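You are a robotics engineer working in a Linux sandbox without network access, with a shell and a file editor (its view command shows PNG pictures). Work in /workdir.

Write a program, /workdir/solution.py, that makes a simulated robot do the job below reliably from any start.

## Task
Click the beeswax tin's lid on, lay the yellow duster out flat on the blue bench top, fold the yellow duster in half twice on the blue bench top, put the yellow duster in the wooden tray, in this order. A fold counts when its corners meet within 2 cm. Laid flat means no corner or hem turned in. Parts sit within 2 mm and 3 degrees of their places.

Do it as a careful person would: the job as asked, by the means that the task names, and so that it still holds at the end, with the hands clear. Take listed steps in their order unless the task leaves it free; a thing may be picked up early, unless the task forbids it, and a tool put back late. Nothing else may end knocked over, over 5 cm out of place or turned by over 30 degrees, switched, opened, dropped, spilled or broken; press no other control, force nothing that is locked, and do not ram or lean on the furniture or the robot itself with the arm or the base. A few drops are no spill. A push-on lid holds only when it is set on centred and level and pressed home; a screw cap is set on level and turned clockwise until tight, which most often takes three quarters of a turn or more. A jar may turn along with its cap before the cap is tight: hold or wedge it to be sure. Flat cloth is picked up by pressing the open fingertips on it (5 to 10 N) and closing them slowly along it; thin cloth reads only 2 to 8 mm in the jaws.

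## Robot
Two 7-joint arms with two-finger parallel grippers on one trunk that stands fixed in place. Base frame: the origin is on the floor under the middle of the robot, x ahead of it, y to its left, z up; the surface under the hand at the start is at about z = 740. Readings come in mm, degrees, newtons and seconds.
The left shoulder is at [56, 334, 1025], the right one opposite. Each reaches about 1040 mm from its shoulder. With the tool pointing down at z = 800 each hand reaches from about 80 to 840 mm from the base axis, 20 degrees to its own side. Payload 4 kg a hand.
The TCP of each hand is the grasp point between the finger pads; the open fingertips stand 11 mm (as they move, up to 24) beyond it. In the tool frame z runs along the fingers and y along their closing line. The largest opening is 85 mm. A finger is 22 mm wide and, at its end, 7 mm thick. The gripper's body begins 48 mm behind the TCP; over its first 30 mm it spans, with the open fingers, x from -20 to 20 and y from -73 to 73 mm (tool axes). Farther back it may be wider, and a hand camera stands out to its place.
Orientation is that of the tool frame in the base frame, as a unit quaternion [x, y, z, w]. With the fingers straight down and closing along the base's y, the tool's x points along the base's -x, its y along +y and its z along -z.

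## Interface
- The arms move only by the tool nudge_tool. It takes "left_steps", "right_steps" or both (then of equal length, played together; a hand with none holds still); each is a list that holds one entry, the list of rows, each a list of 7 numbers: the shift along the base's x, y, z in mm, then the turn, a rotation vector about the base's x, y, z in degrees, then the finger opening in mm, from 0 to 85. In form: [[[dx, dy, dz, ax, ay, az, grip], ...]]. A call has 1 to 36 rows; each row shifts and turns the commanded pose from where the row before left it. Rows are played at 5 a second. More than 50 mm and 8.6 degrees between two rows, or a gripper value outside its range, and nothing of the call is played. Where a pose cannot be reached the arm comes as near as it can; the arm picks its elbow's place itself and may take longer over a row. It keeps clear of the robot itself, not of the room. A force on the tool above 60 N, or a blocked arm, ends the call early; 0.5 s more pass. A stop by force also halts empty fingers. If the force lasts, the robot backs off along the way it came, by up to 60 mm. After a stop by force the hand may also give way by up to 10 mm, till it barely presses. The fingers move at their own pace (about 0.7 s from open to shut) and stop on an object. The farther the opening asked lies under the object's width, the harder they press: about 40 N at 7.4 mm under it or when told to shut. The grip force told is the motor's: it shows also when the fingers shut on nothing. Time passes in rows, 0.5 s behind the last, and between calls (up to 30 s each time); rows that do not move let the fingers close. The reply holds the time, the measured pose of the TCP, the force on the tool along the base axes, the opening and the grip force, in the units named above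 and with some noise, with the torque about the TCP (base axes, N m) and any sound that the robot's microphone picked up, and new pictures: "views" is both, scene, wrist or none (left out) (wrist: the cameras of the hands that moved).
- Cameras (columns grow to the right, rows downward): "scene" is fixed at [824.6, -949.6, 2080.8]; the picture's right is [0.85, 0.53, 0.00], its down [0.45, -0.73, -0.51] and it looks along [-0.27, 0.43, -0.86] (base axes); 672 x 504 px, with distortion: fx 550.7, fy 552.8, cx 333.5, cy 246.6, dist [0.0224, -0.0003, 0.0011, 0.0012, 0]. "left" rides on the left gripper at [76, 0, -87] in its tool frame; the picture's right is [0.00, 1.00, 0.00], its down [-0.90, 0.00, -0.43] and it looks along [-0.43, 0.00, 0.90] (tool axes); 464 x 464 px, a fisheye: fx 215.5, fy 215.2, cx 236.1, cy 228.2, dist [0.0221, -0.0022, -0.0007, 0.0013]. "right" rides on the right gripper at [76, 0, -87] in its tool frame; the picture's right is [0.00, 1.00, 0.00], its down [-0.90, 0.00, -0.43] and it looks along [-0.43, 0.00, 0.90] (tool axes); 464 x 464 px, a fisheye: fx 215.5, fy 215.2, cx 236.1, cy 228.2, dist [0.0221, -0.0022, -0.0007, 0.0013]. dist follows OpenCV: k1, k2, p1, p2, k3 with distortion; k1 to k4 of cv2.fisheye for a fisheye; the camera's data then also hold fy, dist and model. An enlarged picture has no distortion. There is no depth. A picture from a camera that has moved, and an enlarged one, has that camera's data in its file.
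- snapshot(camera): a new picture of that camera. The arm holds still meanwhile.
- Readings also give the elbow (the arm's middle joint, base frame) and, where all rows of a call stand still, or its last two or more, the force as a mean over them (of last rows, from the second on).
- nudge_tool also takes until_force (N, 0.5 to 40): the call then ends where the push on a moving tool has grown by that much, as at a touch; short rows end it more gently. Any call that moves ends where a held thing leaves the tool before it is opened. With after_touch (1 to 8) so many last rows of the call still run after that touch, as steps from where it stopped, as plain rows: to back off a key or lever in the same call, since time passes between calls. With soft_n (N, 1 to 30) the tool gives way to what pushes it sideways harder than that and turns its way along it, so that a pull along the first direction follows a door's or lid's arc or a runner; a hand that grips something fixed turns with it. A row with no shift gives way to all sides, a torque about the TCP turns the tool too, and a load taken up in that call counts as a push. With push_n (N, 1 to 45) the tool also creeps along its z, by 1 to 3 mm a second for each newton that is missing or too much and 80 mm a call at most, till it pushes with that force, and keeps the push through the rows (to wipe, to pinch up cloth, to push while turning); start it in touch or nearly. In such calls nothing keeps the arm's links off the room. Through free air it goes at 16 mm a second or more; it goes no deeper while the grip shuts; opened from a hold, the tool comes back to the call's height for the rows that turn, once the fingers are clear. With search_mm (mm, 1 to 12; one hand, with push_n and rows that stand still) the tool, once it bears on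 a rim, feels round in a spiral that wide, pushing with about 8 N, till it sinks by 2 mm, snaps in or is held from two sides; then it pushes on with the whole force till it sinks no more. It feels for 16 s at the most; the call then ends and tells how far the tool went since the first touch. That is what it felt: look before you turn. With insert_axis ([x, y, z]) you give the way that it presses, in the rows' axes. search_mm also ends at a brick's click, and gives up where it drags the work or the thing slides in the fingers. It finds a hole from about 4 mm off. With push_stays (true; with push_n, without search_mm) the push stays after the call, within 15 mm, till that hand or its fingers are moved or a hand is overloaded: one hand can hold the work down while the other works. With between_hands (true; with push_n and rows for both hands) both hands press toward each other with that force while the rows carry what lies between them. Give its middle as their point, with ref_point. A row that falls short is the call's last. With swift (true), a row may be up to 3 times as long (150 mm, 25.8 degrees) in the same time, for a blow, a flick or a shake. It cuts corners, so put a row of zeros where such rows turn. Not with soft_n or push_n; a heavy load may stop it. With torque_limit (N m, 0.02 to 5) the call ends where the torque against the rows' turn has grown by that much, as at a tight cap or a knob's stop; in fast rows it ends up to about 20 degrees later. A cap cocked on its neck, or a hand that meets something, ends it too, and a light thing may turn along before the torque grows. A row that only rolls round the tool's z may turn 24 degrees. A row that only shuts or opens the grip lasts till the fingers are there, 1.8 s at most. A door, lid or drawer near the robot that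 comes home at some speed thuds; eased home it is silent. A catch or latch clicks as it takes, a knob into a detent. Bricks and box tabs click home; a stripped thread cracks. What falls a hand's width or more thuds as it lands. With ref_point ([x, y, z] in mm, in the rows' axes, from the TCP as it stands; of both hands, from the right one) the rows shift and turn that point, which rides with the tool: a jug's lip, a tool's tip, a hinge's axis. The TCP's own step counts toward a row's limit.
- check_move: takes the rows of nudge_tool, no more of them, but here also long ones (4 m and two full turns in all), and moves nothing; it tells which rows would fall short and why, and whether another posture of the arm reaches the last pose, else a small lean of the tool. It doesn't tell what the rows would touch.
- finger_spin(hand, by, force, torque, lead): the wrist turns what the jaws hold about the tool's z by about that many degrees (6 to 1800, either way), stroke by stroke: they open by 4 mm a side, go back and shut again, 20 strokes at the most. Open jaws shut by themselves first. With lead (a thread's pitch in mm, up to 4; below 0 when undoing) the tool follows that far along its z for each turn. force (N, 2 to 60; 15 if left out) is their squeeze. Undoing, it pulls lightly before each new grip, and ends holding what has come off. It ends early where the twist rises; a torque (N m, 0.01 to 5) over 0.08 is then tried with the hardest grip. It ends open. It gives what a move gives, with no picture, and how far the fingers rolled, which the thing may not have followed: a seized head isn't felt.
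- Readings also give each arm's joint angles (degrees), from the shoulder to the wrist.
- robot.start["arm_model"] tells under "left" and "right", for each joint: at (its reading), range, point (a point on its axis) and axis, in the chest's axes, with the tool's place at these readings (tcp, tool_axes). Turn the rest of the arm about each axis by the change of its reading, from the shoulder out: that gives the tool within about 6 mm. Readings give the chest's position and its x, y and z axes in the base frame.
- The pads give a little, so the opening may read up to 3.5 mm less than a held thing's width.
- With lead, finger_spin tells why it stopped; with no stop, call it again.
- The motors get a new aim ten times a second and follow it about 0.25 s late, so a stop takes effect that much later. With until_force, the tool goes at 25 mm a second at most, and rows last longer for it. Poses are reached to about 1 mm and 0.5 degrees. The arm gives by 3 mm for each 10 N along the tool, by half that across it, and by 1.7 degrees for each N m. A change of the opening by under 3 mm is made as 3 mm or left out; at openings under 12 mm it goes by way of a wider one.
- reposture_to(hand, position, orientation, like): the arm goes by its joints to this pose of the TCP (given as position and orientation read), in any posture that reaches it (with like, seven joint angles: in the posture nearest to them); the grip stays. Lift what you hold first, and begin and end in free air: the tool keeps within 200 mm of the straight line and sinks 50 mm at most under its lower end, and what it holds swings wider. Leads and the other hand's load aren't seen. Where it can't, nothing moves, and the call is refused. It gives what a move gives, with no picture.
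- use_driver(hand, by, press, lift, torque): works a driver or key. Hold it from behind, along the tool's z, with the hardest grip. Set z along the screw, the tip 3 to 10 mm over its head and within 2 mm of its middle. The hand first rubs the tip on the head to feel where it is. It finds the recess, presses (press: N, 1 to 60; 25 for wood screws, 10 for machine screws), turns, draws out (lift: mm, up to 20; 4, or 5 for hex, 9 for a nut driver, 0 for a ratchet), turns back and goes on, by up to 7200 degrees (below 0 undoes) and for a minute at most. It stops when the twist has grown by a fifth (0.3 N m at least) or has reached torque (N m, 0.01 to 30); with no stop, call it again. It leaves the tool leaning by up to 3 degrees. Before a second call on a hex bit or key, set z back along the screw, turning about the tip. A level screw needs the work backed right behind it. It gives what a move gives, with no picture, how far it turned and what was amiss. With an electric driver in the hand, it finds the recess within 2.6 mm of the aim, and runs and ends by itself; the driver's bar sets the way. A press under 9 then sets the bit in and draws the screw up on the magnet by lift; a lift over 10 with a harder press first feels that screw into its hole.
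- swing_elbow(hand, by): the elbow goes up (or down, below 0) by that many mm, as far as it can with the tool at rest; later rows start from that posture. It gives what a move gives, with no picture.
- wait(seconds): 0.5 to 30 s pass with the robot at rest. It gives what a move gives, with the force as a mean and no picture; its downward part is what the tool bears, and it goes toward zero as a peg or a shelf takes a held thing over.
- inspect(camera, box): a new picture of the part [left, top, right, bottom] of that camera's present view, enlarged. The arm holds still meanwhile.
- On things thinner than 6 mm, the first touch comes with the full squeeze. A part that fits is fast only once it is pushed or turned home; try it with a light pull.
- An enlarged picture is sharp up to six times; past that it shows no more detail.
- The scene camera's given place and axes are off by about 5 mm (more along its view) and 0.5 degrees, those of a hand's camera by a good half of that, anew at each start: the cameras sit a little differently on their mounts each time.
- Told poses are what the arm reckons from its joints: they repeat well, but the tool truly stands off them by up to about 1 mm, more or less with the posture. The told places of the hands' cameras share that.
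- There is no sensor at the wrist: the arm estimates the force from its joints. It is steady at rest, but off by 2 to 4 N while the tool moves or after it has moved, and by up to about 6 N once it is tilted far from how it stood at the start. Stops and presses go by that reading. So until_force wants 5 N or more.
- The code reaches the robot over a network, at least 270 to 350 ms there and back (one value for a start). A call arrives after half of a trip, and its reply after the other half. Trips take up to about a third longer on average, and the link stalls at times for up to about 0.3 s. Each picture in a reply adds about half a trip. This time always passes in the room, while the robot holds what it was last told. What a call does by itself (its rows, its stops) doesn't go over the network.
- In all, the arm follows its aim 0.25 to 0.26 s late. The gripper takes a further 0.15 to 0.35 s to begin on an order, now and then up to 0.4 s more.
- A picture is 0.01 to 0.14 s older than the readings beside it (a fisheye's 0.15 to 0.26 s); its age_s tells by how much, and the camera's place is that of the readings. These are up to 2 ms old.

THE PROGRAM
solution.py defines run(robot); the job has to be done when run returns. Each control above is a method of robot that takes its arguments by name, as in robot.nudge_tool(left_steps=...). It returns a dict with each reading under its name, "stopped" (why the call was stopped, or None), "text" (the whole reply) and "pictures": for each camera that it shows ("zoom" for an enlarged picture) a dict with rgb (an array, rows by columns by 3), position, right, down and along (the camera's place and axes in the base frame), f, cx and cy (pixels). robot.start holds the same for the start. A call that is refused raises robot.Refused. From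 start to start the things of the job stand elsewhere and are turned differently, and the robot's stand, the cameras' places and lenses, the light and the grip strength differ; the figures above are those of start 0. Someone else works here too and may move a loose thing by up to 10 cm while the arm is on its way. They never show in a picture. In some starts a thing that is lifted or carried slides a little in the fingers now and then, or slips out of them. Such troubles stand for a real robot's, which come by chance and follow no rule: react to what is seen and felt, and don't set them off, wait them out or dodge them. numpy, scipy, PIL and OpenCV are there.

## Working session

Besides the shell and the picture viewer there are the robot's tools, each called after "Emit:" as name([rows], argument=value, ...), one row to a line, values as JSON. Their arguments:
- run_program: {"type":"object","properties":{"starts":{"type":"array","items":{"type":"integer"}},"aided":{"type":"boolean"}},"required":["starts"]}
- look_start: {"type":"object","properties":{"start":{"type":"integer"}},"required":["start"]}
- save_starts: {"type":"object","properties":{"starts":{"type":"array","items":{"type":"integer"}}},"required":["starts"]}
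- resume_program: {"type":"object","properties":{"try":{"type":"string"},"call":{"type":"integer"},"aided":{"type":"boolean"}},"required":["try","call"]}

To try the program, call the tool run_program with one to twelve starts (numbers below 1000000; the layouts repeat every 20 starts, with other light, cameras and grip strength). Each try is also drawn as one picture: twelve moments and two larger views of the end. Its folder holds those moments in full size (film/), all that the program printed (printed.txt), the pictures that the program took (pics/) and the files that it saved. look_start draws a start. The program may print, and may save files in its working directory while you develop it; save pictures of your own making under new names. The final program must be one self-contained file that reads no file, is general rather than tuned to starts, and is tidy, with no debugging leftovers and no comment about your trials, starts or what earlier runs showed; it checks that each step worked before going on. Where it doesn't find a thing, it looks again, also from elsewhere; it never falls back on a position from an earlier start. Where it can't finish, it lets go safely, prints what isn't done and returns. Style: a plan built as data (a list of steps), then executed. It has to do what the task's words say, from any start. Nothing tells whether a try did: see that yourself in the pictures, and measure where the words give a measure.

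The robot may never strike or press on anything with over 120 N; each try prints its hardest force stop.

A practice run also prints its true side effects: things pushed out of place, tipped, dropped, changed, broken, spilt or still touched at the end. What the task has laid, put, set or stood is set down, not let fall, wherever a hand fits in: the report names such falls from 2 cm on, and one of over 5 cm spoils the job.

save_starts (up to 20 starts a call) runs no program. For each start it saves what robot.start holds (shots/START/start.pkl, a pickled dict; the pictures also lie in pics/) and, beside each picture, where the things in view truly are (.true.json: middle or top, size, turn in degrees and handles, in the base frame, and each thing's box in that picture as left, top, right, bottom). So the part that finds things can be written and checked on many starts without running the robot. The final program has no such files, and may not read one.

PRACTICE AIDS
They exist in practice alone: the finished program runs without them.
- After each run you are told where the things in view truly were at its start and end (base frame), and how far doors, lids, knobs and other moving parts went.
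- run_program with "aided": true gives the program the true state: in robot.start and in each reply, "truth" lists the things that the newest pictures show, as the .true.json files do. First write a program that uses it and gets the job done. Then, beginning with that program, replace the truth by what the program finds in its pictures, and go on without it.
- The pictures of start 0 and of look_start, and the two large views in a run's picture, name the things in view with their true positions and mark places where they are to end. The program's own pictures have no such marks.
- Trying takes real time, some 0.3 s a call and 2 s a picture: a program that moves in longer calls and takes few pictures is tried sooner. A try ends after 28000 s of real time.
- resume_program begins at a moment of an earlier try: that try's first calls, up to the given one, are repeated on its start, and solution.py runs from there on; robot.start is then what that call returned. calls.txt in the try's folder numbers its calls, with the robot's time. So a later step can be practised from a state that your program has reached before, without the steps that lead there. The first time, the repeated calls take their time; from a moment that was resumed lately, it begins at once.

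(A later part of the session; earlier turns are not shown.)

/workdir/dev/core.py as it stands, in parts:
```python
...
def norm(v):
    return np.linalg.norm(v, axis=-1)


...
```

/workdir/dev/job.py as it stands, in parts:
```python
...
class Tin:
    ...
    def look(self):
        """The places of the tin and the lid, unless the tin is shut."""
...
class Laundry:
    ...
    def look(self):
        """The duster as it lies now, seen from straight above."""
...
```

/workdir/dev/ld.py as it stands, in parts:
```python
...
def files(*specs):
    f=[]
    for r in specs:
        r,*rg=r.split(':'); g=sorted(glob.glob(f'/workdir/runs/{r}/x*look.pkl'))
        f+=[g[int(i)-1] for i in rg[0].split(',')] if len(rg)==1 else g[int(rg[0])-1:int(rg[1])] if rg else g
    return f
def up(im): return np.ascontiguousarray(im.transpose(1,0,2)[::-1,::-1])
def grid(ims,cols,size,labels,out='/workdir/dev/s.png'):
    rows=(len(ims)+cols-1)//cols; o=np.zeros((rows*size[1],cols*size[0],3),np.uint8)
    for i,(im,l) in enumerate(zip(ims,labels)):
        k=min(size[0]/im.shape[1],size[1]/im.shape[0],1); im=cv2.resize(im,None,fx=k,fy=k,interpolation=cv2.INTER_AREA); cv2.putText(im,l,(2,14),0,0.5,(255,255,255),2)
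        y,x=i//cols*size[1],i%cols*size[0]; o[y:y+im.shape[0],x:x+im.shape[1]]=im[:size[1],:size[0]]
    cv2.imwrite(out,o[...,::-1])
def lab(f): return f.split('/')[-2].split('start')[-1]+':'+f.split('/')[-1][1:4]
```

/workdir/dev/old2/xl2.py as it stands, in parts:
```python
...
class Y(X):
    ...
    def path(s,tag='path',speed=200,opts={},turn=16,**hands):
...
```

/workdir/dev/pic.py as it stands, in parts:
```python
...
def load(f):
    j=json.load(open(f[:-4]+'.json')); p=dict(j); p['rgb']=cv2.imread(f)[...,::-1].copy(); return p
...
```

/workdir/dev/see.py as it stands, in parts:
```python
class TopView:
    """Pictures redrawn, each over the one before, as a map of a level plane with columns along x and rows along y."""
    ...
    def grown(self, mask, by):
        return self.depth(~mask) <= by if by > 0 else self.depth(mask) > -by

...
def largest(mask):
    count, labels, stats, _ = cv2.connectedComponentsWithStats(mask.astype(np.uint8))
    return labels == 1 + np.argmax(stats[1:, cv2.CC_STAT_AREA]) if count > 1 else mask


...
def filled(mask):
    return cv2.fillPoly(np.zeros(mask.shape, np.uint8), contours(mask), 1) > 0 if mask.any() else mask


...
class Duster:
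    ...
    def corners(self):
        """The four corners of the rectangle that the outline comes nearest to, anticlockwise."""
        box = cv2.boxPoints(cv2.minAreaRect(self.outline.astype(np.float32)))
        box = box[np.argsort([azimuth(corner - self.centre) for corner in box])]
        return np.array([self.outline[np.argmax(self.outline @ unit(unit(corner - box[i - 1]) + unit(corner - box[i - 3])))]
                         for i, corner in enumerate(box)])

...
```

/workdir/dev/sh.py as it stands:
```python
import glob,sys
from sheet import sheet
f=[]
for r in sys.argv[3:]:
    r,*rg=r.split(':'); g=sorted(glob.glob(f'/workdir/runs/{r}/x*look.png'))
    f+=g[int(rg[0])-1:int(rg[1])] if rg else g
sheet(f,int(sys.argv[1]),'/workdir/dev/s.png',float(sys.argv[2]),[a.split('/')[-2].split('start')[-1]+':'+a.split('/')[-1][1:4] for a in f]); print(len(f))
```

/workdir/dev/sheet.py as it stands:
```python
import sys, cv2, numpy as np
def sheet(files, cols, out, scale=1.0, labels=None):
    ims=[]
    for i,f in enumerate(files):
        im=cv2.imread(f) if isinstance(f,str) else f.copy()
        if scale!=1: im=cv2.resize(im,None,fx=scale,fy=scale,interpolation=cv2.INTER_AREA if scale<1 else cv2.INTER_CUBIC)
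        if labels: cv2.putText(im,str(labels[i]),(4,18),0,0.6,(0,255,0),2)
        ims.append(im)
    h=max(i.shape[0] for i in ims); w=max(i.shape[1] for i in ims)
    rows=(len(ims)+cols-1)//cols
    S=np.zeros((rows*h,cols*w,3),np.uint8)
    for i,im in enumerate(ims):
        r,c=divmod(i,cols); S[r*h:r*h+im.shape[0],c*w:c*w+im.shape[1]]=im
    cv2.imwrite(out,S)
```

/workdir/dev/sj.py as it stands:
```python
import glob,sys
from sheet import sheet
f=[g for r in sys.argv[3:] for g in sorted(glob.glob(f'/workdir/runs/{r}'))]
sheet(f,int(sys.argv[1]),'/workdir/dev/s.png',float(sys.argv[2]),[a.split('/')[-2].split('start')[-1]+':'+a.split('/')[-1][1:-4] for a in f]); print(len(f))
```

```bash
cd /workdir/dev; ls ../runs/043_start*/x*_end.jpg ../runs/042_start*/x*_end.jpg 2>/dev/null; ls ../runs/042_start*/x*.jpg | head -30; cat ../runs/044_start28/printed.txt | head; python3 - <<'E'
import json
t=json.load(open('/workdir/shots/0/pics/000_scene.true.json')) if __import__('os').path.exists('/workdir/shots/0/pics/000_scene.true.json') else None
print(json.dumps(t)[:3000])
E
```

```text
../runs/042_start0/x016_s04_end.jpg
../runs/042_start0/x022_s08_end.jpg
../runs/042_start0/x023_s12_end.jpg
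../runs/042_start0/x024_s17_end.jpg
../runs/042_start1/x006_s04_end.jpg
../runs/042_start1/x018_s08_end.jpg
../runs/042_start1/x019_s12_end.jpg
../runs/042_start1/x020_s17_end.jpg
../runs/042_start10/x011_s04_end.jpg
../runs/042_start10/x012_s08_end.jpg
../runs/042_start11/x005_s04_end.jpg
../runs/042_start13/x005_s04_end.jpg
../runs/042_start13/x006_s08_end.jpg
../runs/042_start13/x013_s12_end.jpg
../runs/042_start13/x014_s16_end.jpg
../runs/042_start13/x015_s21_end.jpg
../runs/042_start14/x011_s04_end.jpg
../runs/042_start14/x012_s08_end.jpg
../runs/042_start14/x021_s12_end.jpg
../runs/042_start14/x022_s16_end.jpg
../runs/042_start14/x023_s21_end.jpg
../runs/042_start18/x023_s04_end.jpg
../runs/042_start18/x024_s08_end.jpg
../runs/042_start19/x004_s04_end.jpg
../runs/042_start19/x005_s08_end.jpg
../runs/042_start4/x003_s04_end.jpg
../runs/042_start4/x004_s08_end.jpg
../runs/042_start0/x016_s01_pinch.jpg
../runs/042_start0/x016_s02_way4.jpg
../runs/042_start0/x016_s03_way9.jpg
../runs/042_start0/x016_s04_end.jpg
../runs/042_start0/x022_s05_pinch.jpg
../runs/042_start0/x022_s06_way4.jpg
../runs/042_start0/x022_s07_way9.jpg
../runs/042_start0/x022_s08_end.jpg
../runs/042_start0/x023_s09_pinch.jpg
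../runs/042_start0/x023_s10_way4.jpg
../runs/042_start0/x023_s11_way9.jpg
../runs/042_start0/x023_s12_end.jpg
../runs/042_start0/x024_s13_pinch.jpg
../runs/042_start0/x024_s14_part.jpg
../runs/042_start0/x024_s15_way4.jpg
../runs/042_start0/x024_s16_way6.jpg
../runs/042_start0/x024_s17_end.jpg
../runs/042_start1/x006_s01_pinch.jpg
../runs/042_start1/x006_s02_way4.jpg
../runs/042_start1/x006_s03_way9.jpg
../runs/042_start1/x006_s04_end.jpg
../runs/042_start1/x018_s05_pinch.jpg
../runs/042_start1/x018_s06_way4.jpg
../runs/042_start1/x018_s07_way9.jpg
../runs/042_start1/x018_s08_end.jpg
../runs/042_start1/x019_s09_pinch.jpg
../runs/042_start1/x019_s10_way4.jpg
../runs/042_start1/x019_s11_way9.jpg
../runs/042_start1/x019_s12_end.jpg
../runs/042_start1/x020_s13_pinch.jpg
CAP
{"time_s": 0.0, "things": [{"name": "beeswax tin", "centre": [400.0, 65.0, 754.0], "size": [54.0, 54.0, 28.0], "yaw": -149.0, "tilt": 0, "foot_top_z": [740.0, 768.0], "box": [384, 151, 402, 171]}, {"name": "beeswax lid", "centre": [342.0, 334.0, 745.0], "size": [60.0, 60.0, 11.0], "yaw": -174.0, "tilt": 0, "foot_top_z": [740.0, 751.0], "box": [407, 94, 425, 110]}, {"name": "yellow duster", "centre": [342.0, -72.0, 762.0], "corners": [[259.0, 3.0, 747.0], [290.0, -159.0, 748.0], [457.0, -100.0, 750.0], [394.0, 1.0, 756.0]], "top_z": 801.0, "own_corners": [[388.0, -55.0, 741.0], [457.0, -100.0, 750.0], [348.0, -43.0, 794.0], [301.0, -14.0, 741.0]], "lies_open": 0.21, "box": [324, 155, 384, 208]}, {"name": "blue bench top", "top": [528.0, -60.0, 740.0], "size": [1180.0, 580.0], "yaw": -90.0}, {"name": "duster tray", "top": [391.0, -471.0, 745.0], "size": [233.0, 223.0], "yaw": -87.0}, {"name": "pink t-shirt", "centre": [698.0, 376.0, 776.0], "corners": [[602.0, 434.0, 754.0], [693.0, 263.0, 752.0], [792.0, 351.0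, 748.0], [709.0, 469.0, 749.0]], "top_z": 852.0, "own_corners": [[628.0, 373.0, 746.0], [689.0, 374.0, 746.0], [728.0, 279.0, 745.0], [641.0, 456.0, 749.0]], "lies_open": 0.19, "neck": [783.0, 377.0, 747.0], "box": [495, 106, 553, 158]}, {"name": "wash basket", "centre": [693.0, 370.0, 777.0], "size": [260.0, 210.0, 75.0], "yaw": -90.0, "tilt": 0, "foot_top_z": [740.0, 815.0], "box": [475, 85, 572, 177]}]}
```

```bash
cd /workdir/dev; ls ../runs/043_start{1,2,9,16}/x00[89]_s*.jpg; python3 sj.py 4 0.62 '043_start1/x009_s*.jpg' '043_start2/x008_s*.jpg' '043_start9/x008_s*.jpg' '043_start16/x008_s*.jpg'; cp s.png s1.png; python3 sh.py 6 0.55 043_start1:10:10 043_start2:9:9 043_start9:9:9 043_start16:9:9 042_start0:25:25 042_start1:21:21 042_start13:16:16 042_start14:24:24; grep -A14 'CARRY put_away' ../runs/043_start16/log.txt | cut -c1-260 | head -40
```

```text
../runs/043_start1/x008_s01_pinch.jpg
../runs/043_start1/x008_s02_landed.jpg
../runs/043_start1/x009_s03_pinch.jpg
../runs/043_start1/x009_s04_landed.jpg
../runs/043_start16/x008_s03_pinch.jpg
../runs/043_start16/x008_s04_landed.jpg
../runs/043_start2/x008_s03_pinch.jpg
../runs/043_start2/x008_s04_landed.jpg
../runs/043_start9/x008_s03_pinch.jpg
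../runs/043_start9/x008_s04_landed.jpg
8
4
   CARRY put_away turn -0 width 0 right bite [ 426.1 -135.3] az 94 yaw 4 lean [0. 0.] -> [ 451.6 -427.4  759. ] yaw 4;
[press_on] t=280.9 #143 real=15 l:[400.0, 479.1, 1053.8] F[-0.3, -0.3, 1.6] T[-0.03, -0.05, -0.11] g85.0/0.0 r:[428.7, -175.4, 794.4] F[-1.6, 0.6, 2.6] T[0.03, -0.27, 0.1] g80.3/0.2 [-13   9  12  96  -2  75   2] [  2  39 -31 113  32  37 -49]
   MOVED? False
[press_on] t=283.9 #145 real=21 l:[400.0, 479.1, 1053.8] F[-0.3, -0.4, 1.7] T[-0.02, -0.05, -0.11] g85.0/0.1 r:[428.8, -175.5, 758.6] F[-1.2, 0.8, 1.2] T[0.03, -0.36, -0.11] g80.3/0.1 [-13   9  12  96  -2  75   2] [  4  43 -26 115  36  31 -51]
[press_on] t=285.7 #146 real=28 l:[399.9, 479.1, 1053.8] F[-0.3, -0.4, 1.6] T[-0.02, -0.05, -0.1] g85.0/0.1 r:[429.5, -175.0, 755.3] F[-3.3, 2.0, 5.1] T[-0.04, -0.4, 0.01] g80.7/2.0 [-13   9  12  96  -2  75   2] [  5  43 -26 115  36  29 -52]
[pinch] t=289.2 #147 real=52 l:[399.7, 479.1, 1053.9] F[-1.7, 0.4, 0.5] T[-0.17, -0.25, -0.16] g85.0/0.0 r:[429.5, -137.0, 766.8] F[-2.9, -4.5, 25.9] T[-0.1, -0.31, 0.02] g6.2/35.3 [-13   9  12  96  -2  75   2] [ 10  42 -26 112  34  32 -54]
   SPY pinch
   cloth [[351, -45, 741], [343, -33, 741], [343, -48, 747], [350, -57, 741]] top 789.0 open 0.22 DIST [14, 16, 13, 12, 10, 25]
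   LAY other
[follow] t=292.9 #149 real=80 l:[399.0, 479.7, 1053.0] F[0.4, -0.4, 0.1] T[-0.02, 0.04, -0.15] g85.0/0.0 r:[452.7, -425.3, 793.7] F[-4.1, 18.2, 57.0] T[0.48, -0.1, -0.16] g5.5/32.6 [-13   9  12  96  -2  75   2] [-58  54 -49 103  22  49   9]
   SPY landed
   cloth [[371, -330, 741], [363, -318, 741], [363, -336, 746], [370, -341, 741]] top 813.0 open 0.22 DIST [14, 19, 10, 11, 11, 24]
[set_down] t=295.9 #151 real=99 l:[399.7, 478.8, 1053.3] F[-1.1, 0.3, 1.2] T[-0.2, -0.2, -0.13] g85.0/0.0 r:[453.0, -429.8, 795.3] F[-0.8, 0.1, 1.5] T[-0.02, -0.24, 0.1] g25.7/0.1 [-13   9  12  96  -2  75   2] [-58  53 -49 103  22  49   9]
[set_down] t=297.5 #152 real=111 l:[399.7, 478.9, 1053.3] F[0.0, -0.5, 1.0] T[-0.1, -0.02, -0.07] g85.0/0.0 r:[452.1, -484.7, 779.4] F[-0.5, 1.3, 2.2] T[-0.05, -0.03, 0.06] g25.7/0.1 [-13   9  12  96  -2  75   2] [-62  56 -47  97  23  53  14]
[set_down] t=298.7 #153 real=120 l:[399.8, 478.8, 1053.3] F[0.0, -0.5, 1.0] T[-0.09, -0.02, -0.07] g85.0/0.1 r:[457.7, -479.8, 805.2] F[-1.4, 0.3, 2.0] T[-0.04, -0.16, -0.13] g25.7/0.0 [-13   9  12  96  -2  75   2] [-61  54 -48  96  22  55  14]
```

View /workdir/dev/s1.png

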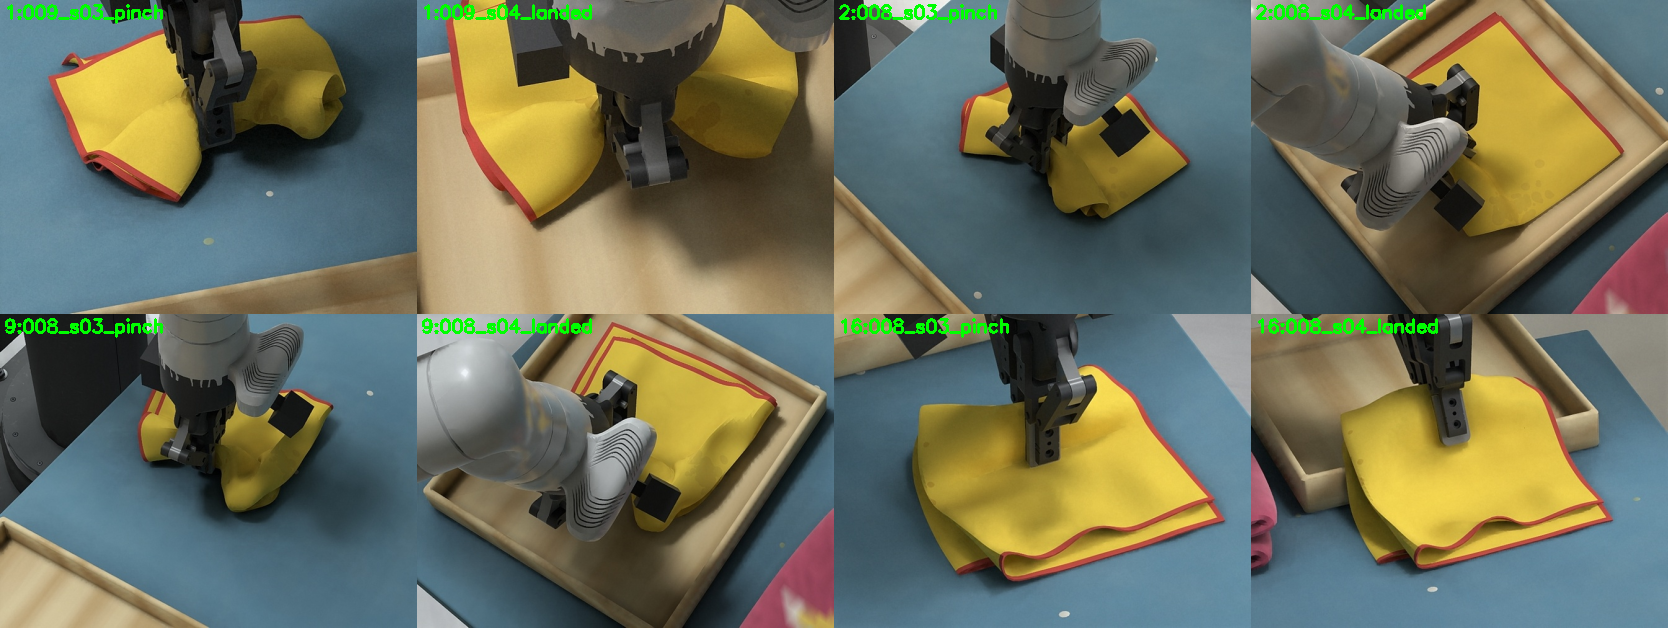

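View /workdir/dev/s.png

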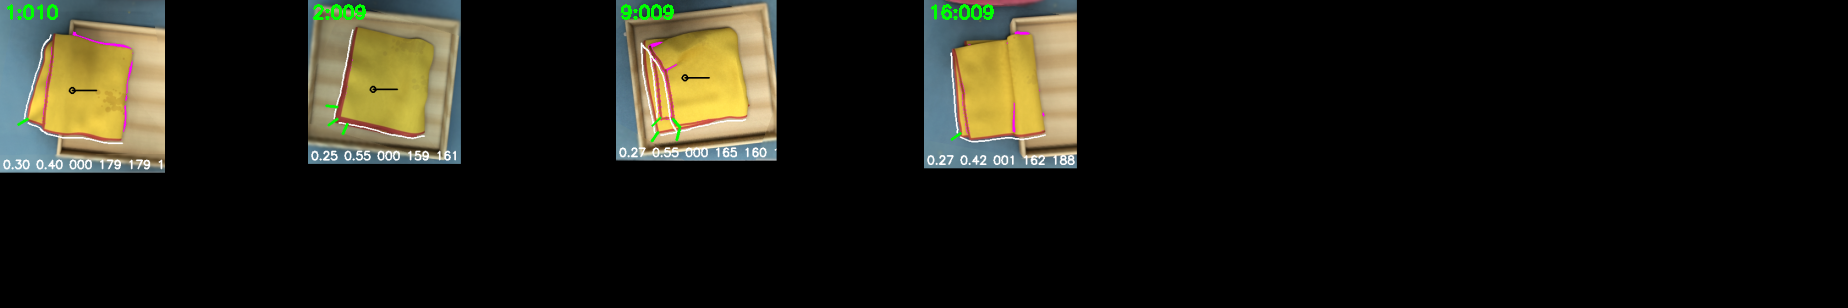

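```bash
cd /workdir/dev; for s in 23 24 28 30 34 38 26 27 31 33 35; do echo "== $s"; grep -A16 'CARRY fold_again' ../runs/044_start$s/log.txt | grep -E '^\[(press_on|pinch|follow)\]|VARIANT' | sed -E 's/ real=[0-9]+//; s/T\[[^]]*\] //g; s/ \[ *-?[0-9]+ +-?[0-9]+ +-?[0-9 -]+\]//g' | cut -c1-175 | tail -n +3; done
```

```text
== 23
[press_on] t=223.5 #108 l:[365.9, -39.4, 765.8] F[-2.5, -1.1, 5.7] g50.7/0.5 r:[483.3, -37.4, 762.4] F[-1.0, -2.5, 8.4] g51.7/2.2
[pinch] t=230.3 #109 l:[367.7, -39.8, 768.4] F[1.2, -2.0, 8.6] g4.0/6.2 r:[483.3, -36.0, 765.8] F[1.2, 0.5, 7.2] g4.8/12.5
[pinch] t=232.7 #110 l:[367.6, -39.6, 769.3] F[-0.7, -2.8, 1.7] g5.1/0.5 r:[483.4, -36.0, 765.8] F[1.4, 0.7, 7.2] g4.8/12.1
[pinch] t=234.3 #111 l:[366.8, -38.6, 769.0] F[-0.7, -2.4, 2.8] g2.5/20.5 r:[483.0, -36.4, 765.9] F[1.6, 0.8, 3.9] g4.8/12.8
[follow] t=243.1 #113 l:[486.3, 63.8, 776.1] F[1.4, -0.5, 3.0] g2.5/20.3 r:[487.2, -54.8, 773.3] F[-0.1, 1.8, 2.2] g4.4/20.6
== 24
[press_on] t=300.8 #146 l:[381.4, -43.2, 765.0] F[-1.0, 0.1, 8.1] g50.5/1.6 r:[497.8, -40.1, 762.9] F[-1.3, -1.1, 7.7] g50.5/1.1
[pinch] t=307.6 #147 l:[382.4, -41.9, 767.9] F[0.6, 1.7, 9.7] g4.0/8.9 r:[498.5, -38.2, 766.2] F[-0.7, 0.9, 8.9] g3.1/40.6
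[pinch] t=309.6 #148 l:[382.6, -41.6, 768.5] F[1.5, -0.3, 1.1] g4.0/1.6 r:[498.5, -38.2, 766.2] F[-0.8, 0.7, 9.0] g3.1/39.8
[pinch] t=311.3 #149 l:[381.3, -42.7, 768.3] F[2.8, 0.2, 2.8] g3.1/39.7 r:[497.9, -39.1, 766.1] F[-0.3, 1.3, 4.1] g3.1/39.9
[follow] t=320.3 #151 l:[435.3, 63.7, 777.2] F[0.9, -5.2, 3.8] g2.8/40.0 r:[434.5, -51.9, 773.1] F[1.2, 2.9, 0.5] g3.1/39.9
== 28
[press_on] t=242.4 #121 l:[372.2, -75.2, 765.3] F[-2.4, 1.1, 6.8] g50.6/0.7 r:[488.1, -75.0, 762.8] F[0.3, 0.0, 7.5] g50.9/0.5
[pinch] t=246.3 #122 l:[373.2, -74.6, 767.6] F[0.5, 3.6, 9.3] g5.1/15.0 r:[489.1, -73.7, 766.6] F[1.1, 1.4, 7.7] g5.8/14.5
[pinch] t=248.5 #123 l:[373.1, -74.4, 767.8] F[1.3, 2.5, 3.4] g5.1/14.8 r:[488.5, -74.9, 767.9] F[0.2, -0.9, 5.1] g4.5/21.8
[follow] t=257.3 #125 l:[434.4, 28.1, 776.7] F[0.7, -0.2, 0.3] g4.8/13.1 r:[434.9, -87.4, 773.7] F[-0.1, -0.1, 2.9] g4.5/22.0
== 30
[press_on] t=206.9 #110 l:[371.1, -41.5, 759.6] F[-3.9, -0.7, 6.6] g78.7/3.2 r:[487.2, -39.5, 754.9] F[-2.2, -1.5, 7.9] g78.7/2.8
[pinch] t=213.8 #111 l:[369.0, -40.8, 768.6] F[0.3, -0.2, 8.2] g4.2/42.7 r:[488.5, -38.5, 765.8] F[1.3, 1.5, 8.0] g5.7/7.5
[pinch] t=215.9 #112 l:[369.0, -40.8, 768.6] F[0.3, -0.1, 8.2] g4.2/42.8 r:[488.4, -38.4, 766.1] F[-0.4, 1.0, 2.0] g4.6/25.8
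[pinch] t=217.5 #113 l:[368.6, -40.8, 768.8] F[-0.5, -1.2, 1.7] g4.2/43.0 r:[487.8, -39.7, 765.9] F[0.6, 0.1, 3.6] g4.2/43.0
[follow] t=225.8 #115 l:[472.1, 64.4, 775.4] F[-1.7, -0.1, 2.6] g3.4/43.1 r:[473.2, -53.9, 773.3] F[0.8, -0.4, 0.8] g3.4/42.3
[press_on] t=443.6 #232 l:[368.7, 40.6, 803.3] F[-0.8, -0.8, -3.5] g50.5/0.1 r:[485.8, 40.7, 800.2] F[2.1, 1.7, 0.2] g50.5/0.1
[press_on] t=447.7 #235 l:[368.5, 41.6, 766.9] F[-0.3, -1.2, -3.2] g50.5/0.0 r:[487.0, 40.3, 763.1] F[0.9, -0.1, 0.4] g50.5/0.1
[press_on] t=449.5 #236 l:[371.5, 41.3, 764.8] F[-3.5, -1.2, 7.0] g50.9/2.4 r:[487.4, 41.1, 762.4] F[-0.4, -1.4, 7.6] g50.9/1.0
[pinch] t=453.5 #237 l:[371.7, 40.4, 768.0] F[1.5, -2.1, 8.4] g2.7/43.3 r:[487.4, 42.8, 765.7] F[-0.9, 0.0, 8.4] g3.4/43.2
[pinch] t=455.1 #238 l:[371.7, 40.4, 768.3] F[0.3, -1.4, 2.2] g2.7/43.0 r:[487.1, 42.4, 765.8] F[-0.1, 0.7, 4.1] g3.4/42.5
[follow] t=464.3 #240 l:[486.3, 95.2, 775.9] F[-3.1, -1.2, 2.0] g2.3/42.6 r:[487.7, -25.5, 772.0] F[-0.2, 1.9, 2.0] g3.4/43.0
== 34
[press_on] t=212.3 #110 l:[459.4, -86.2, 765.2] F[-2.7, 1.1, 7.3] g50.0/0.4 r:[574.6, -84.2, 762.5] F[-1.2, -1.2, 7.0] g50.8/1.0
[pinch] t=219.1 #111 l:[460.9, -87.0, 767.8] F[-1.1, 0.3, 7.6] g4.4/9.0 r:[575.6, -82.4, 765.9] F[0.4, 0.3, 7.8] g3.6/29.7
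[pinch] t=221.3 #112 l:[460.9, -86.8, 767.9] F[-0.9, 0.7, 1.7] g5.6/0.2 r:[575.6, -82.4, 765.9] F[0.5, 0.3, 7.7] g3.6/29.5
[pinch] t=223.0 #113 l:[460.1, -86.2, 767.6] F[-0.5, 0.5, 3.3] g3.2/29.8 r:[574.9, -83.0, 765.7] F[0.4, 0.4, 4.2] g3.6/29.3
[follow] t=231.2 #115 l:[583.4, 33.9, 777.6] F[-1.6, -1.1, 3.0] g2.8/29.2 r:[583.5, -84.0, 774.3] F[0.6, 1.9, 1.1] g3.6/30.1
== 38
[press_on] t=268.3 #130 l:[375.4, -166.7, 764.7] F[0.1, 0.7, 8.5] g50.8/1.0 r:[490.8, -164.6, 762.6] F[-1.0, -0.9, 8.2] g50.5/0.5
[pinch] t=272.8 #131 l:[376.9, -167.9, 767.5] F[1.8, 0.3, 9.4] g3.5/43.5 r:[491.3, -165.0, 766.2] F[1.5, 0.6, 7.6] g3.5/43.9
[pinch] t=274.4 #132 l:[376.8, -167.8, 767.6] F[2.6, -0.8, 4.5] g3.5/43.8 r:[490.6, -165.2, 766.2] F[1.9, 1.3, 3.0] g3.5/43.6
[follow] t=282.3 #134 l:[487.0, -59.6, 774.3] F[0.8, -0.9, 0.8] g3.2/43.8 r:[488.2, -178.1, 775.2] F[2.6, 1.6, -0.8] g3.5/43.9
== 26
[press_on] t=284.7 #145 l:[453.7, -40.9, 759.0] F[-3.1, 2.6, 6.7] g79.2/1.7 r:[568.5, -40.2, 755.2] F[-1.0, 0.3, 7.7] g79.5/2.9
[pinch] t=291.6 #146 l:[453.6, -42.0, 767.9] F[1.3, 2.1, 10.6] g5.6/17.3 r:[568.7, -39.0, 766.3] F[1.3, 2.0, 7.7] g4.8/6.2
[pinch] t=293.6 #147 l:[453.6, -42.0, 767.9] F[0.9, 2.2, 10.6] g5.6/17.5 r:[568.7, -38.7, 766.8] F[-1.7, 0.2, -0.8] g5.6/0.6
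[pinch] t=295.2 #148 l:[453.2, -41.7, 768.1] F[2.0, 1.6, 5.5] g5.6/17.1 r:[568.4, -39.5, 766.4] F[0.0, 0.8, 2.8] g4.0/24.1
[follow] t=302.9 #150 l:[566.6, 64.8, 774.6] F[-1.2, -0.6, -1.5] g5.1/17.0 r:[569.4, -54.2, 772.5] F[-1.2, 1.3, 0.1] g4.0/23.2
== 27
[press_on] t=281.1 #148 l:[419.0, -39.5, 757.1] F[-2.3, 2.6, 6.5] g79.7/2.4 r:[529.8, -39.5, 754.2] F[-2.5, 2.5, 8.5] g80.0/3.5
[pinch] t=287.9 #149 l:[417.4, -40.1, 766.8] F[3.7, 2.5, 10.7] g12.5/17.9 r:[530.0, -39.4, 765.5] F[-2.7, 2.3, 7.6] g6.1/6.2
[pinch] t=289.8 #150 l:[417.4, -40.1, 766.8] F[3.3, 2.6, 10.6] g12.5/17.0 r:[529.7, -39.4, 765.9] F[-2.6, 2.0, -0.4] g6.4/0.3
[pinch] t=291.4 #151 l:[417.1, -39.7, 766.9] F[3.4, 1.1, 4.8] g12.2/17.5 r:[529.6, -39.8, 765.4] F[-2.6, 3.0, 3.1] g3.8/19.8
[follow] t=299.1 #153 l:[523.0, 63.2, 775.0] F[2.1, 0.8, -0.7] g5.8/4.8 r:[524.9, -51.9, 773.2] F[-1.8, 3.1, -2.2] g3.8/19.6
== 31
[press_on] t=441.9 #215 l:[370.2, -190.0, 758.8] F[-1.4, 0.1, 7.5] g78.8/1.6 r:[485.2, -188.7, 755.3] F[-0.6, -0.4, 7.4] g78.8/2.4
[pinch] t=448.8 #216 l:[369.2, -190.6, 768.1] F[2.2, 1.4, 9.3] g4.4/11.4 r:[485.5, -188.4, 766.2] F[0.4, 0.0, 8.1] g3.5/41.9
[pinch] t=450.5 #217 l:[368.9, -190.6, 768.2] F[2.4, 0.6, 5.9] g4.4/11.5 r:[484.9, -188.9, 766.6] F[0.4, -0.2, 2.5] g3.5/41.7
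[follow] t=458.1 #219 l:[423.1, -84.9, 776.8] F[0.8, 2.2, 2.0] g4.4/10.7 r:[425.9, -202.7, 775.1] F[-0.4, 1.0, 2.2] g3.5/41.7
== 33
[press_on] t=317.6 #164 l:[508.3, 0.7, 758.7] F[-0.3, 1.7, 6.0] g78.9/3.2 r:[622.2, 1.6, 755.8] F[0.2, -0.4, 7.2] g78.9/1.8
[pinch] t=322.2 #165 l:[507.7, -2.1, 768.7] F[1.1, -0.3, 11.9] g4.4/36.9 r:[623.3, 1.8, 766.5] F[1.4, 0.6, 7.1] g3.6/37.2
[pinch] t=323.9 #166 l:[507.1, -1.3, 768.7] F[3.9, -0.4, 7.0] g4.4/37.1 r:[622.4, 1.7, 766.9] F[1.4, 0.2, 3.3] g3.6/36.8
[follow] t=331.7 #168 l:[619.1, 65.5, 775.3] F[-0.7, -1.7, 7.4] g4.1/36.5 r:[617.6, -53.0, 772.8] F[-0.9, 3.3, -0.8] g3.6/37.2
== 35
[press_on] t=288.6 #153 l:[455.4, -137.8, 759.2] F[-1.5, -1.1, 7.9] g79.2/2.3 r:[570.9, -139.0, 755.1] F[-2.0, -0.9, 8.3] g79.2/2.6
[pinch] t=295.3 #154 l:[454.0, -137.8, 769.5] F[2.3, -0.8, 10.9] g5.1/29.6 r:[572.1, -140.1, 766.1] F[-0.5, 0.0, 8.0] g3.9/15.3
[pinch] t=297.0 #155 l:[453.5, -137.4, 769.7] F[2.6, -1.3, 6.7] g5.1/29.2 r:[571.5, -139.9, 766.3] F[-0.3, 0.1, 3.7] g3.9/14.5
[follow] t=304.6 #157 l:[566.0, -4.7, 774.7] F[0.9, -0.9, -1.5] g3.9/42.2 r:[568.9, -123.5, 772.7] F[-2.8, 1.5, 0.5] g3.9/14.9
```

```bash
cd /workdir/dev; cat tv.py; python3 sh.py 7 0.48 044_start33:5:5 044_start31:4:9 044_start25:7:12 044_start34:8:11 044_start26:10:12
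```

```text
from ld import *
def show(f,marks=()):
    D,B,T=ld(f); v=D.view; im=v.rgb.copy(); px=lambda p:tuple(int(a) for a in np.round((np.asarray(p)[:2]-v.low)/v.step))
    for p,l in D.hem_corners: cv2.line(im,px(p),px(p-heading(l.mean())*20),(0,255,0),3)
    c=np.array(T['yellow duster']['own_corners'])
    for i,p in enumerate(c): cv2.circle(im,px(p),9,[(255,255,255),(0,0,0)][i%2],2)
    return up(im)
if __name__=='__main__':
    fs=files(*sys.argv[1:]); grid([show(f) for f in fs],5,(400,400),[lab(f) for f in fs])
20
```

View /workdir/dev/s.png

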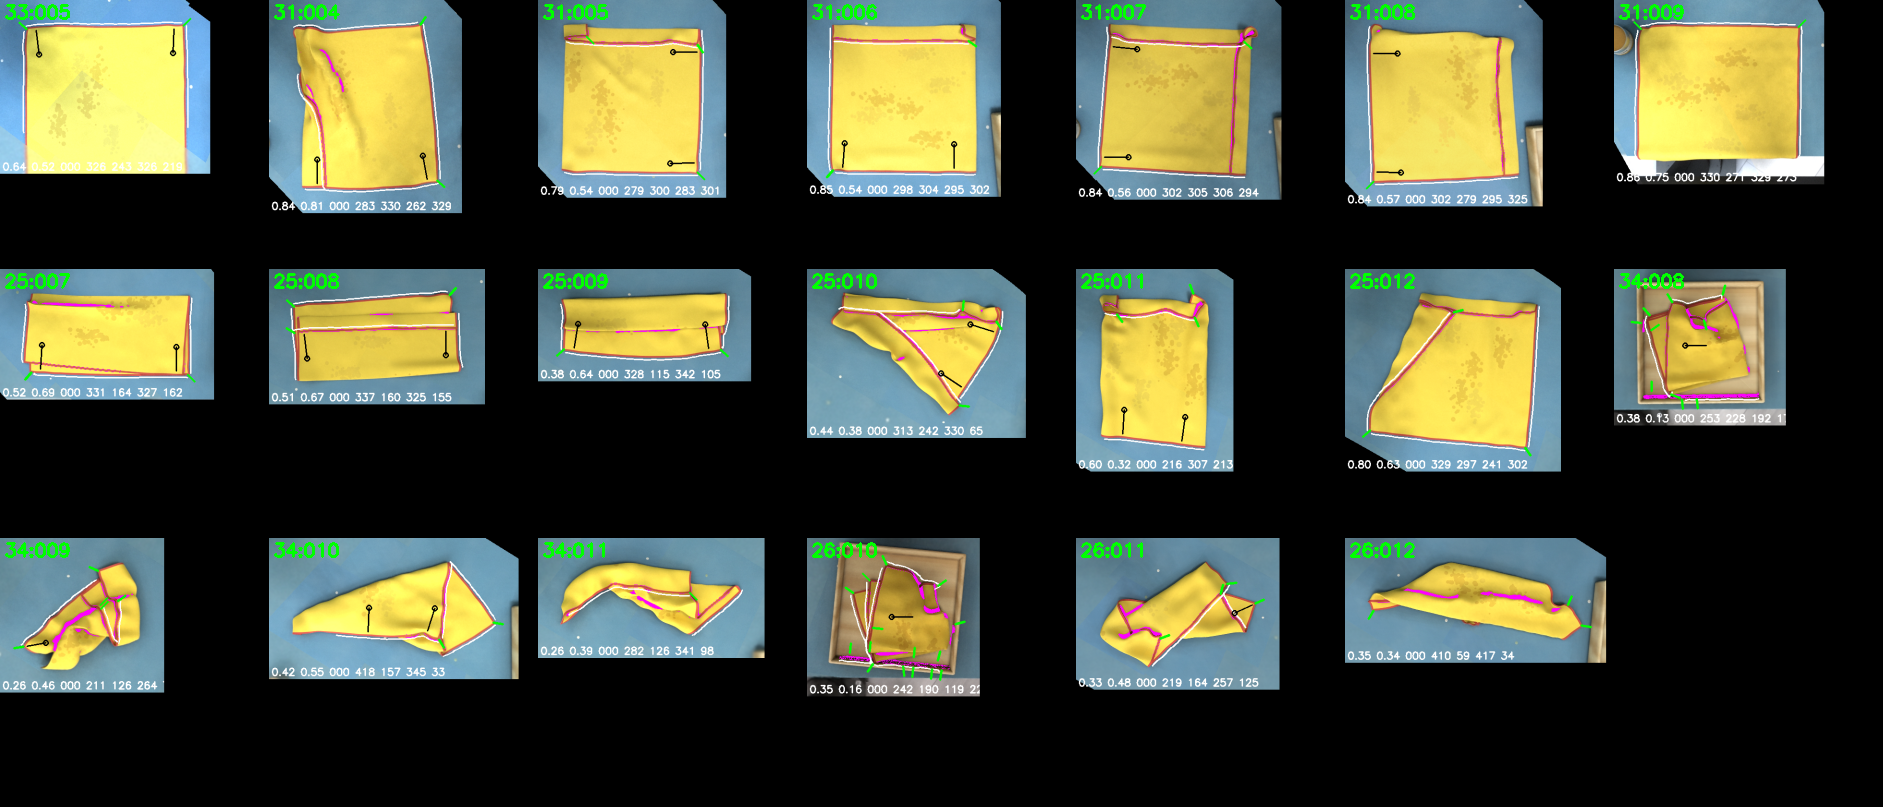

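```bash
cd /workdir/dev
cat > t12.py <<'E'
from ld import *
fs=files('044_start33:5','044_start34:8','044_start26:10','044_start27:10','044_start30:8,15','044_start31:13','044_start33:11','044_start35:11','044_start38:9','044_start28:9','044_start24:10','043_start2:9','043_start9:9')
ims=[];L=[]
for f in fs:
    (pics,a,k),b,T=pickle.load(open(f,'rb'))
    c=np.mean(T['yellow duster']['corners'],axis=0)[:2]
    for P in ([pics[0]],pics):
        v=TopView(P,c-190,c+190,1.0)
        h,s,val=cv2.split(cv2.cvtColor(v.rgb,cv2.COLOR_RGB2HSV))
        m=norm(v.points-c)<35
        print(lab(f),len(P),np.percentile(h[m],[5,50,95]),np.percentile(s[m],[5,50,95]),np.percentile(val[m],[5,50,95]),end=' | ')
    print()
    ims+=[up(v.rgb),up(np.dstack([s,s,s])),up(np.dstack([np.clip((h.astype(int)-10)*12,0,255).astype(np.uint8)]*3))];L+=[lab(f),'','']
grid(ims,9,(210,210),L)
E
python3 t12.py
```

```text
33:005 1 [30. 30. 30.] [111. 121. 132.] [252. 255. 255.] | 33:005 5 [29. 30. 30.] [116. 123. 131.] [246. 255. 255.] | 
34:008 1 [23. 24. 25.] [152. 172. 181.] [203. 227. 236.] | 34:008 2 [23. 24. 24.] [175. 178. 183.] [201. 237. 251.] | 
26:010 1 [21. 22. 23.] [178. 183. 189.] [175. 198. 214.] | 26:010 2 [21. 22. 23.] [180. 184. 191.] [172. 202. 222.] | 
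27:010 1 [22. 23. 25.] [171. 179. 190.] [159. 231. 255.] | 27:010 2 [22. 23. 26.] [170. 181. 201.] [130. 243. 255.] | 
30:008 1 [22. 22. 23.] [176. 186. 193.] [200. 235. 255.] | 30:008 2 [22. 22. 24.] [182. 188. 194.] [201. 237. 255.] | 
30:015 1 [21. 22. 23.] [175. 185. 212.] [142. 238. 249.] | 30:015 2 [22. 22. 23.] [182. 188. 215.] [111. 248. 255.] | 
31:013 1 [25. 26. 29.] [121. 150. 166.] [224. 242. 249.] | 31:013 2 [25. 26. 29.] [142. 158. 166.] [221. 249. 255.] | 
33:011 1 [23. 24. 24.] [167. 170. 180.] [144. 192. 204.] | 33:011 2 [23. 24. 24.] [168. 171. 182.] [146. 191. 207.] | 
35:011 1 [22. 23. 24.] [175. 182. 187.] [192. 206. 229.] | 35:011 2 [22. 23. 24.] [178. 183. 189.] [191. 204. 232.] | 
38:009 1 [23. 23. 24.] [167. 179. 193.] [139. 182. 215.] | 38:009 2 [22. 23. 24.] [170. 180. 206.] [115. 186. 221.] | 
28:009 1 [23. 24. 24.] [171. 174. 180.] [200. 223. 248.] | 28:009 2 [23. 24. 25.] [171. 175. 182.] [203. 223. 244.] | 
24:010 1 [23. 24. 24.] [174. 177. 182.] [203. 217. 230.] | 24:010 2 [23. 24. 24.] [175. 178. 184.] [200. 218. 233.] | 
2:009 1 [26. 26. 26.] [166. 169. 172.] [164. 180. 187.] | 2:009 2 [26. 26. 27.] [167. 170. 174.] [159. 180. 186.] | 
9:009 1 [23. 24. 25.] [167. 176. 182.] [204. 226. 236.] | 9:009 2 [23. 24. 24.] [173. 178. 183.] [213. 230. 244.] | 
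```

View /workdir/dev/s.png

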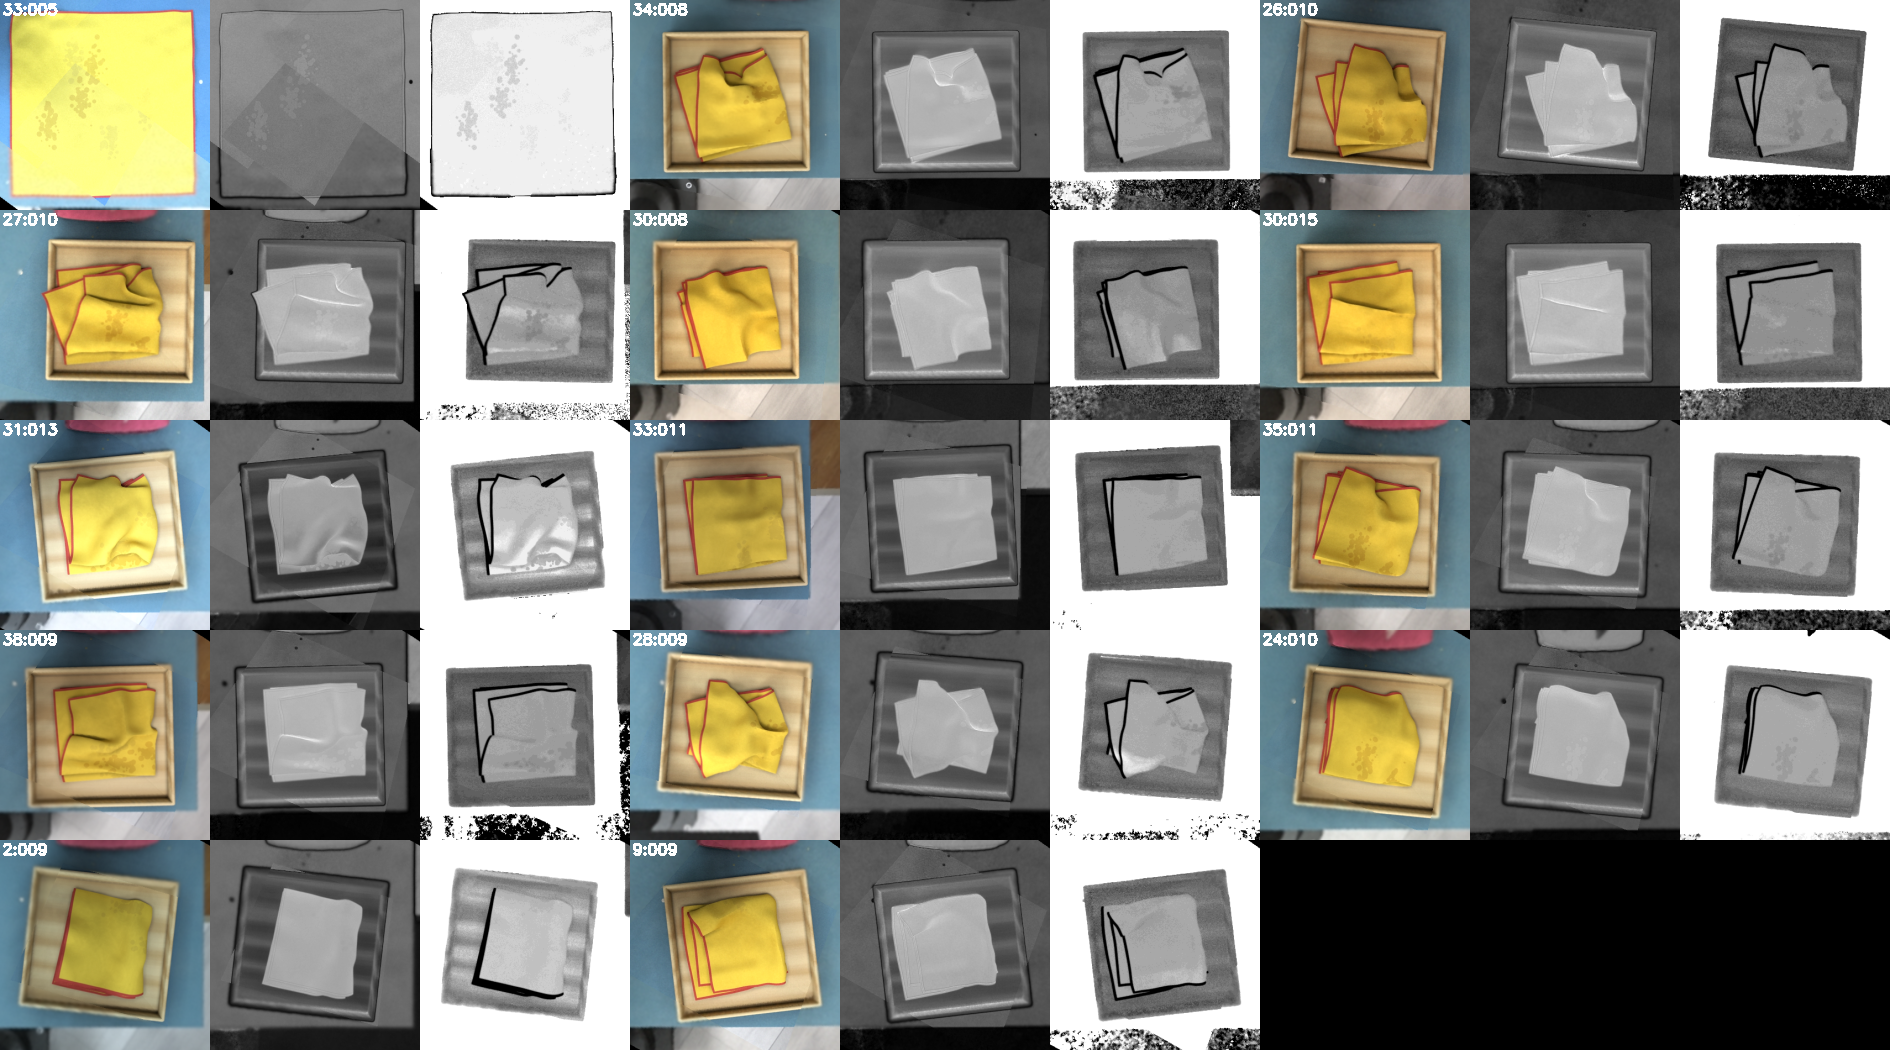

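```bash
cd /workdir/dev; cat > t13.py <<'E'
from ld import *
import os
for d in sorted(glob.glob('/workdir/runs/04[234]_start*')):
    fs=sorted(glob.glob(d+'/x*look.pkl'))
    lo=[];md=[];wood=[];smin=[]
    for f in fs[:14]:
        (pics,a,k),b,T=pickle.load(open(f,'rb'))
        c=np.mean(T['yellow duster']['corners'],axis=0)[:2]
        v=TopView([pics[0]],c-250,c+250,2.0)
        h,s,val=[x.astype(int) for x in cv2.split(cv2.cvtColor(v.rgb,cv2.COLOR_RGB2HSV))]
        sc=s+8*h
        m=v.grown(filled(largest((h>13)&(h<38)&(s>100)&v.seen&(v.points[...,0]>b['front']))),-12)&(h>15)&(h<38)
        t=T.get('duster tray')
        if t is None: continue
        tc=np.array(t['top'][:2])
        if norm(tc-c)>330:
            if m.sum()>50 and norm(v.points[m].mean(0)-c)<100: lo.append(np.percentile(sc[m],2)); md.append(np.median(sc[m])); smin.append(np.percentile(s[m],2))
            v=TopView([pics[0]],tc-125,tc+125,2.0)
            h,s,val=[x.astype(int) for x in cv2.split(cv2.cvtColor(v.rgb,cv2.COLOR_RGB2HSV))]
            w=v.seen&(h>13)&(h<38)&(s>90)
            if w.sum()>200 and norm(tc-c)>400: wood.append(np.percentile((s+8*h)[w],97))
    print(os.path.basename(d),'duster p2',min(lo),'med',min(md),max(md),'smin',min(smin),'wood97',max(wood,default=0))
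E
python3 t13.py
```

```text
042_start0 duster p2 310.0 med 361.0 372.0 smin 117.0 wood97 291.0
042_start1 duster p2 306.0 med 355.0 374.0 smin 127.0 wood97 283.0
042_start10 duster p2 299.0 med 354.0 368.0 smin 97.0 wood97 287.0
042_start11 duster p2 312.0 med 356.0 368.0 smin 89.0 wood97 289.0
042_start13 duster p2 308.0 med 356.0 363.0 smin 130.0 wood97 293.35
042_start14 duster p2 329.0 med 352.0 360.0 smin 135.0 wood97 292.0
042_start18 duster p2 291.0 med 361.0 371.0 smin 103.0 wood97 288.0
042_start19 duster p2 317.0 med 360.0 367.0 smin 119.0 wood97 291.0
042_start2 duster p2 312.0 med 362.0 369.0 smin 132.0 wood97 289.06999999999994
042_start3 duster p2 297.12 med 359.0 369.0 smin 91.0 wood97 289.0
042_start4 duster p2 293.0 med 358.0 368.0 smin 110.0 wood97 290.0
042_start8 duster p2 303.0 med 349.0 367.0 smin 115.0 wood97 287.0
043_start0 duster p2 316.0 med 363.0 368.0 smin 144.0 wood97 291.0
043_start1 duster p2 316.0 med 356.0 382.0 smin 136.0 wood97 286.0
043_start12 duster p2 303.15999999999997 med 358.0 370.0 smin 118.0 wood97 279.0
043_start13 duster p2 307.08 med 357.0 364.0 smin 130.0 wood97 291.0
043_start16 duster p2 305.0 med 363.0 369.0 smin 122.3 wood97 286.0
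043_start17 duster p2 298.0 med 349.0 354.0 smin 121.0 wood97 280.0
043_start19 duster p2 315.0 med 362.0 371.0 smin 122.0 wood97 0
043_start2 duster p2 313.0 med 362.0 368.0 smin 133.0 wood97 291.0
043_start3 duster p2 296.0 med 361.0 365.0 smin 104.0 wood97 286.0
043_start5 duster p2 292.0 med 361.0 366.0 smin 88.0 wood97 274.0
043_start6 duster p2 307.68 med 364.0 367.0 smin 117.0 wood97 282.0
043_start9 duster p2 313.0 med 368.0 371.0 smin 147.0 wood97 299.0
044_start23 duster p2 297.0 med 363.0 370.0 smin 110.0 wood97 295.54
044_start24 duster p2 305.0 med 363.0 369.0 smin 135.0 wood97 295.0
044_start25 duster p2 296.0 med 358.0 368.0 smin 122.0 wood97 290.0
044_start26 duster p2 306.0 med 357.0 363.0 smin 128.0 wood97 286.0
044_start27 duster p2 313.0 med 364.0 368.0 smin 141.0 wood97 291.0
044_start28 duster p2 305.0 med 366.0 370.0 smin 121.0 wood97 288.38
044_start30 duster p2 303.0 med 363.0 371.0 smin 116.0 wood97 296.0
044_start31 duster p2 315.0 med 354.0 364.0 smin 130.0 wood97 290.81
044_start33 duster p2 299.0 med 355.0 364.0 smin 103.0 wood97 284.62
044_start34 duster p2 312.0 med 355.0 373.0 smin 110.36000000000001 wood97 286.0
044_start35 duster p2 324.0 med 364.0 390.0 smin 126.0 wood97 284.0
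044_start38 duster p2 293.0 med 356.0 377.0 smin 105.0 wood97 286.0
```

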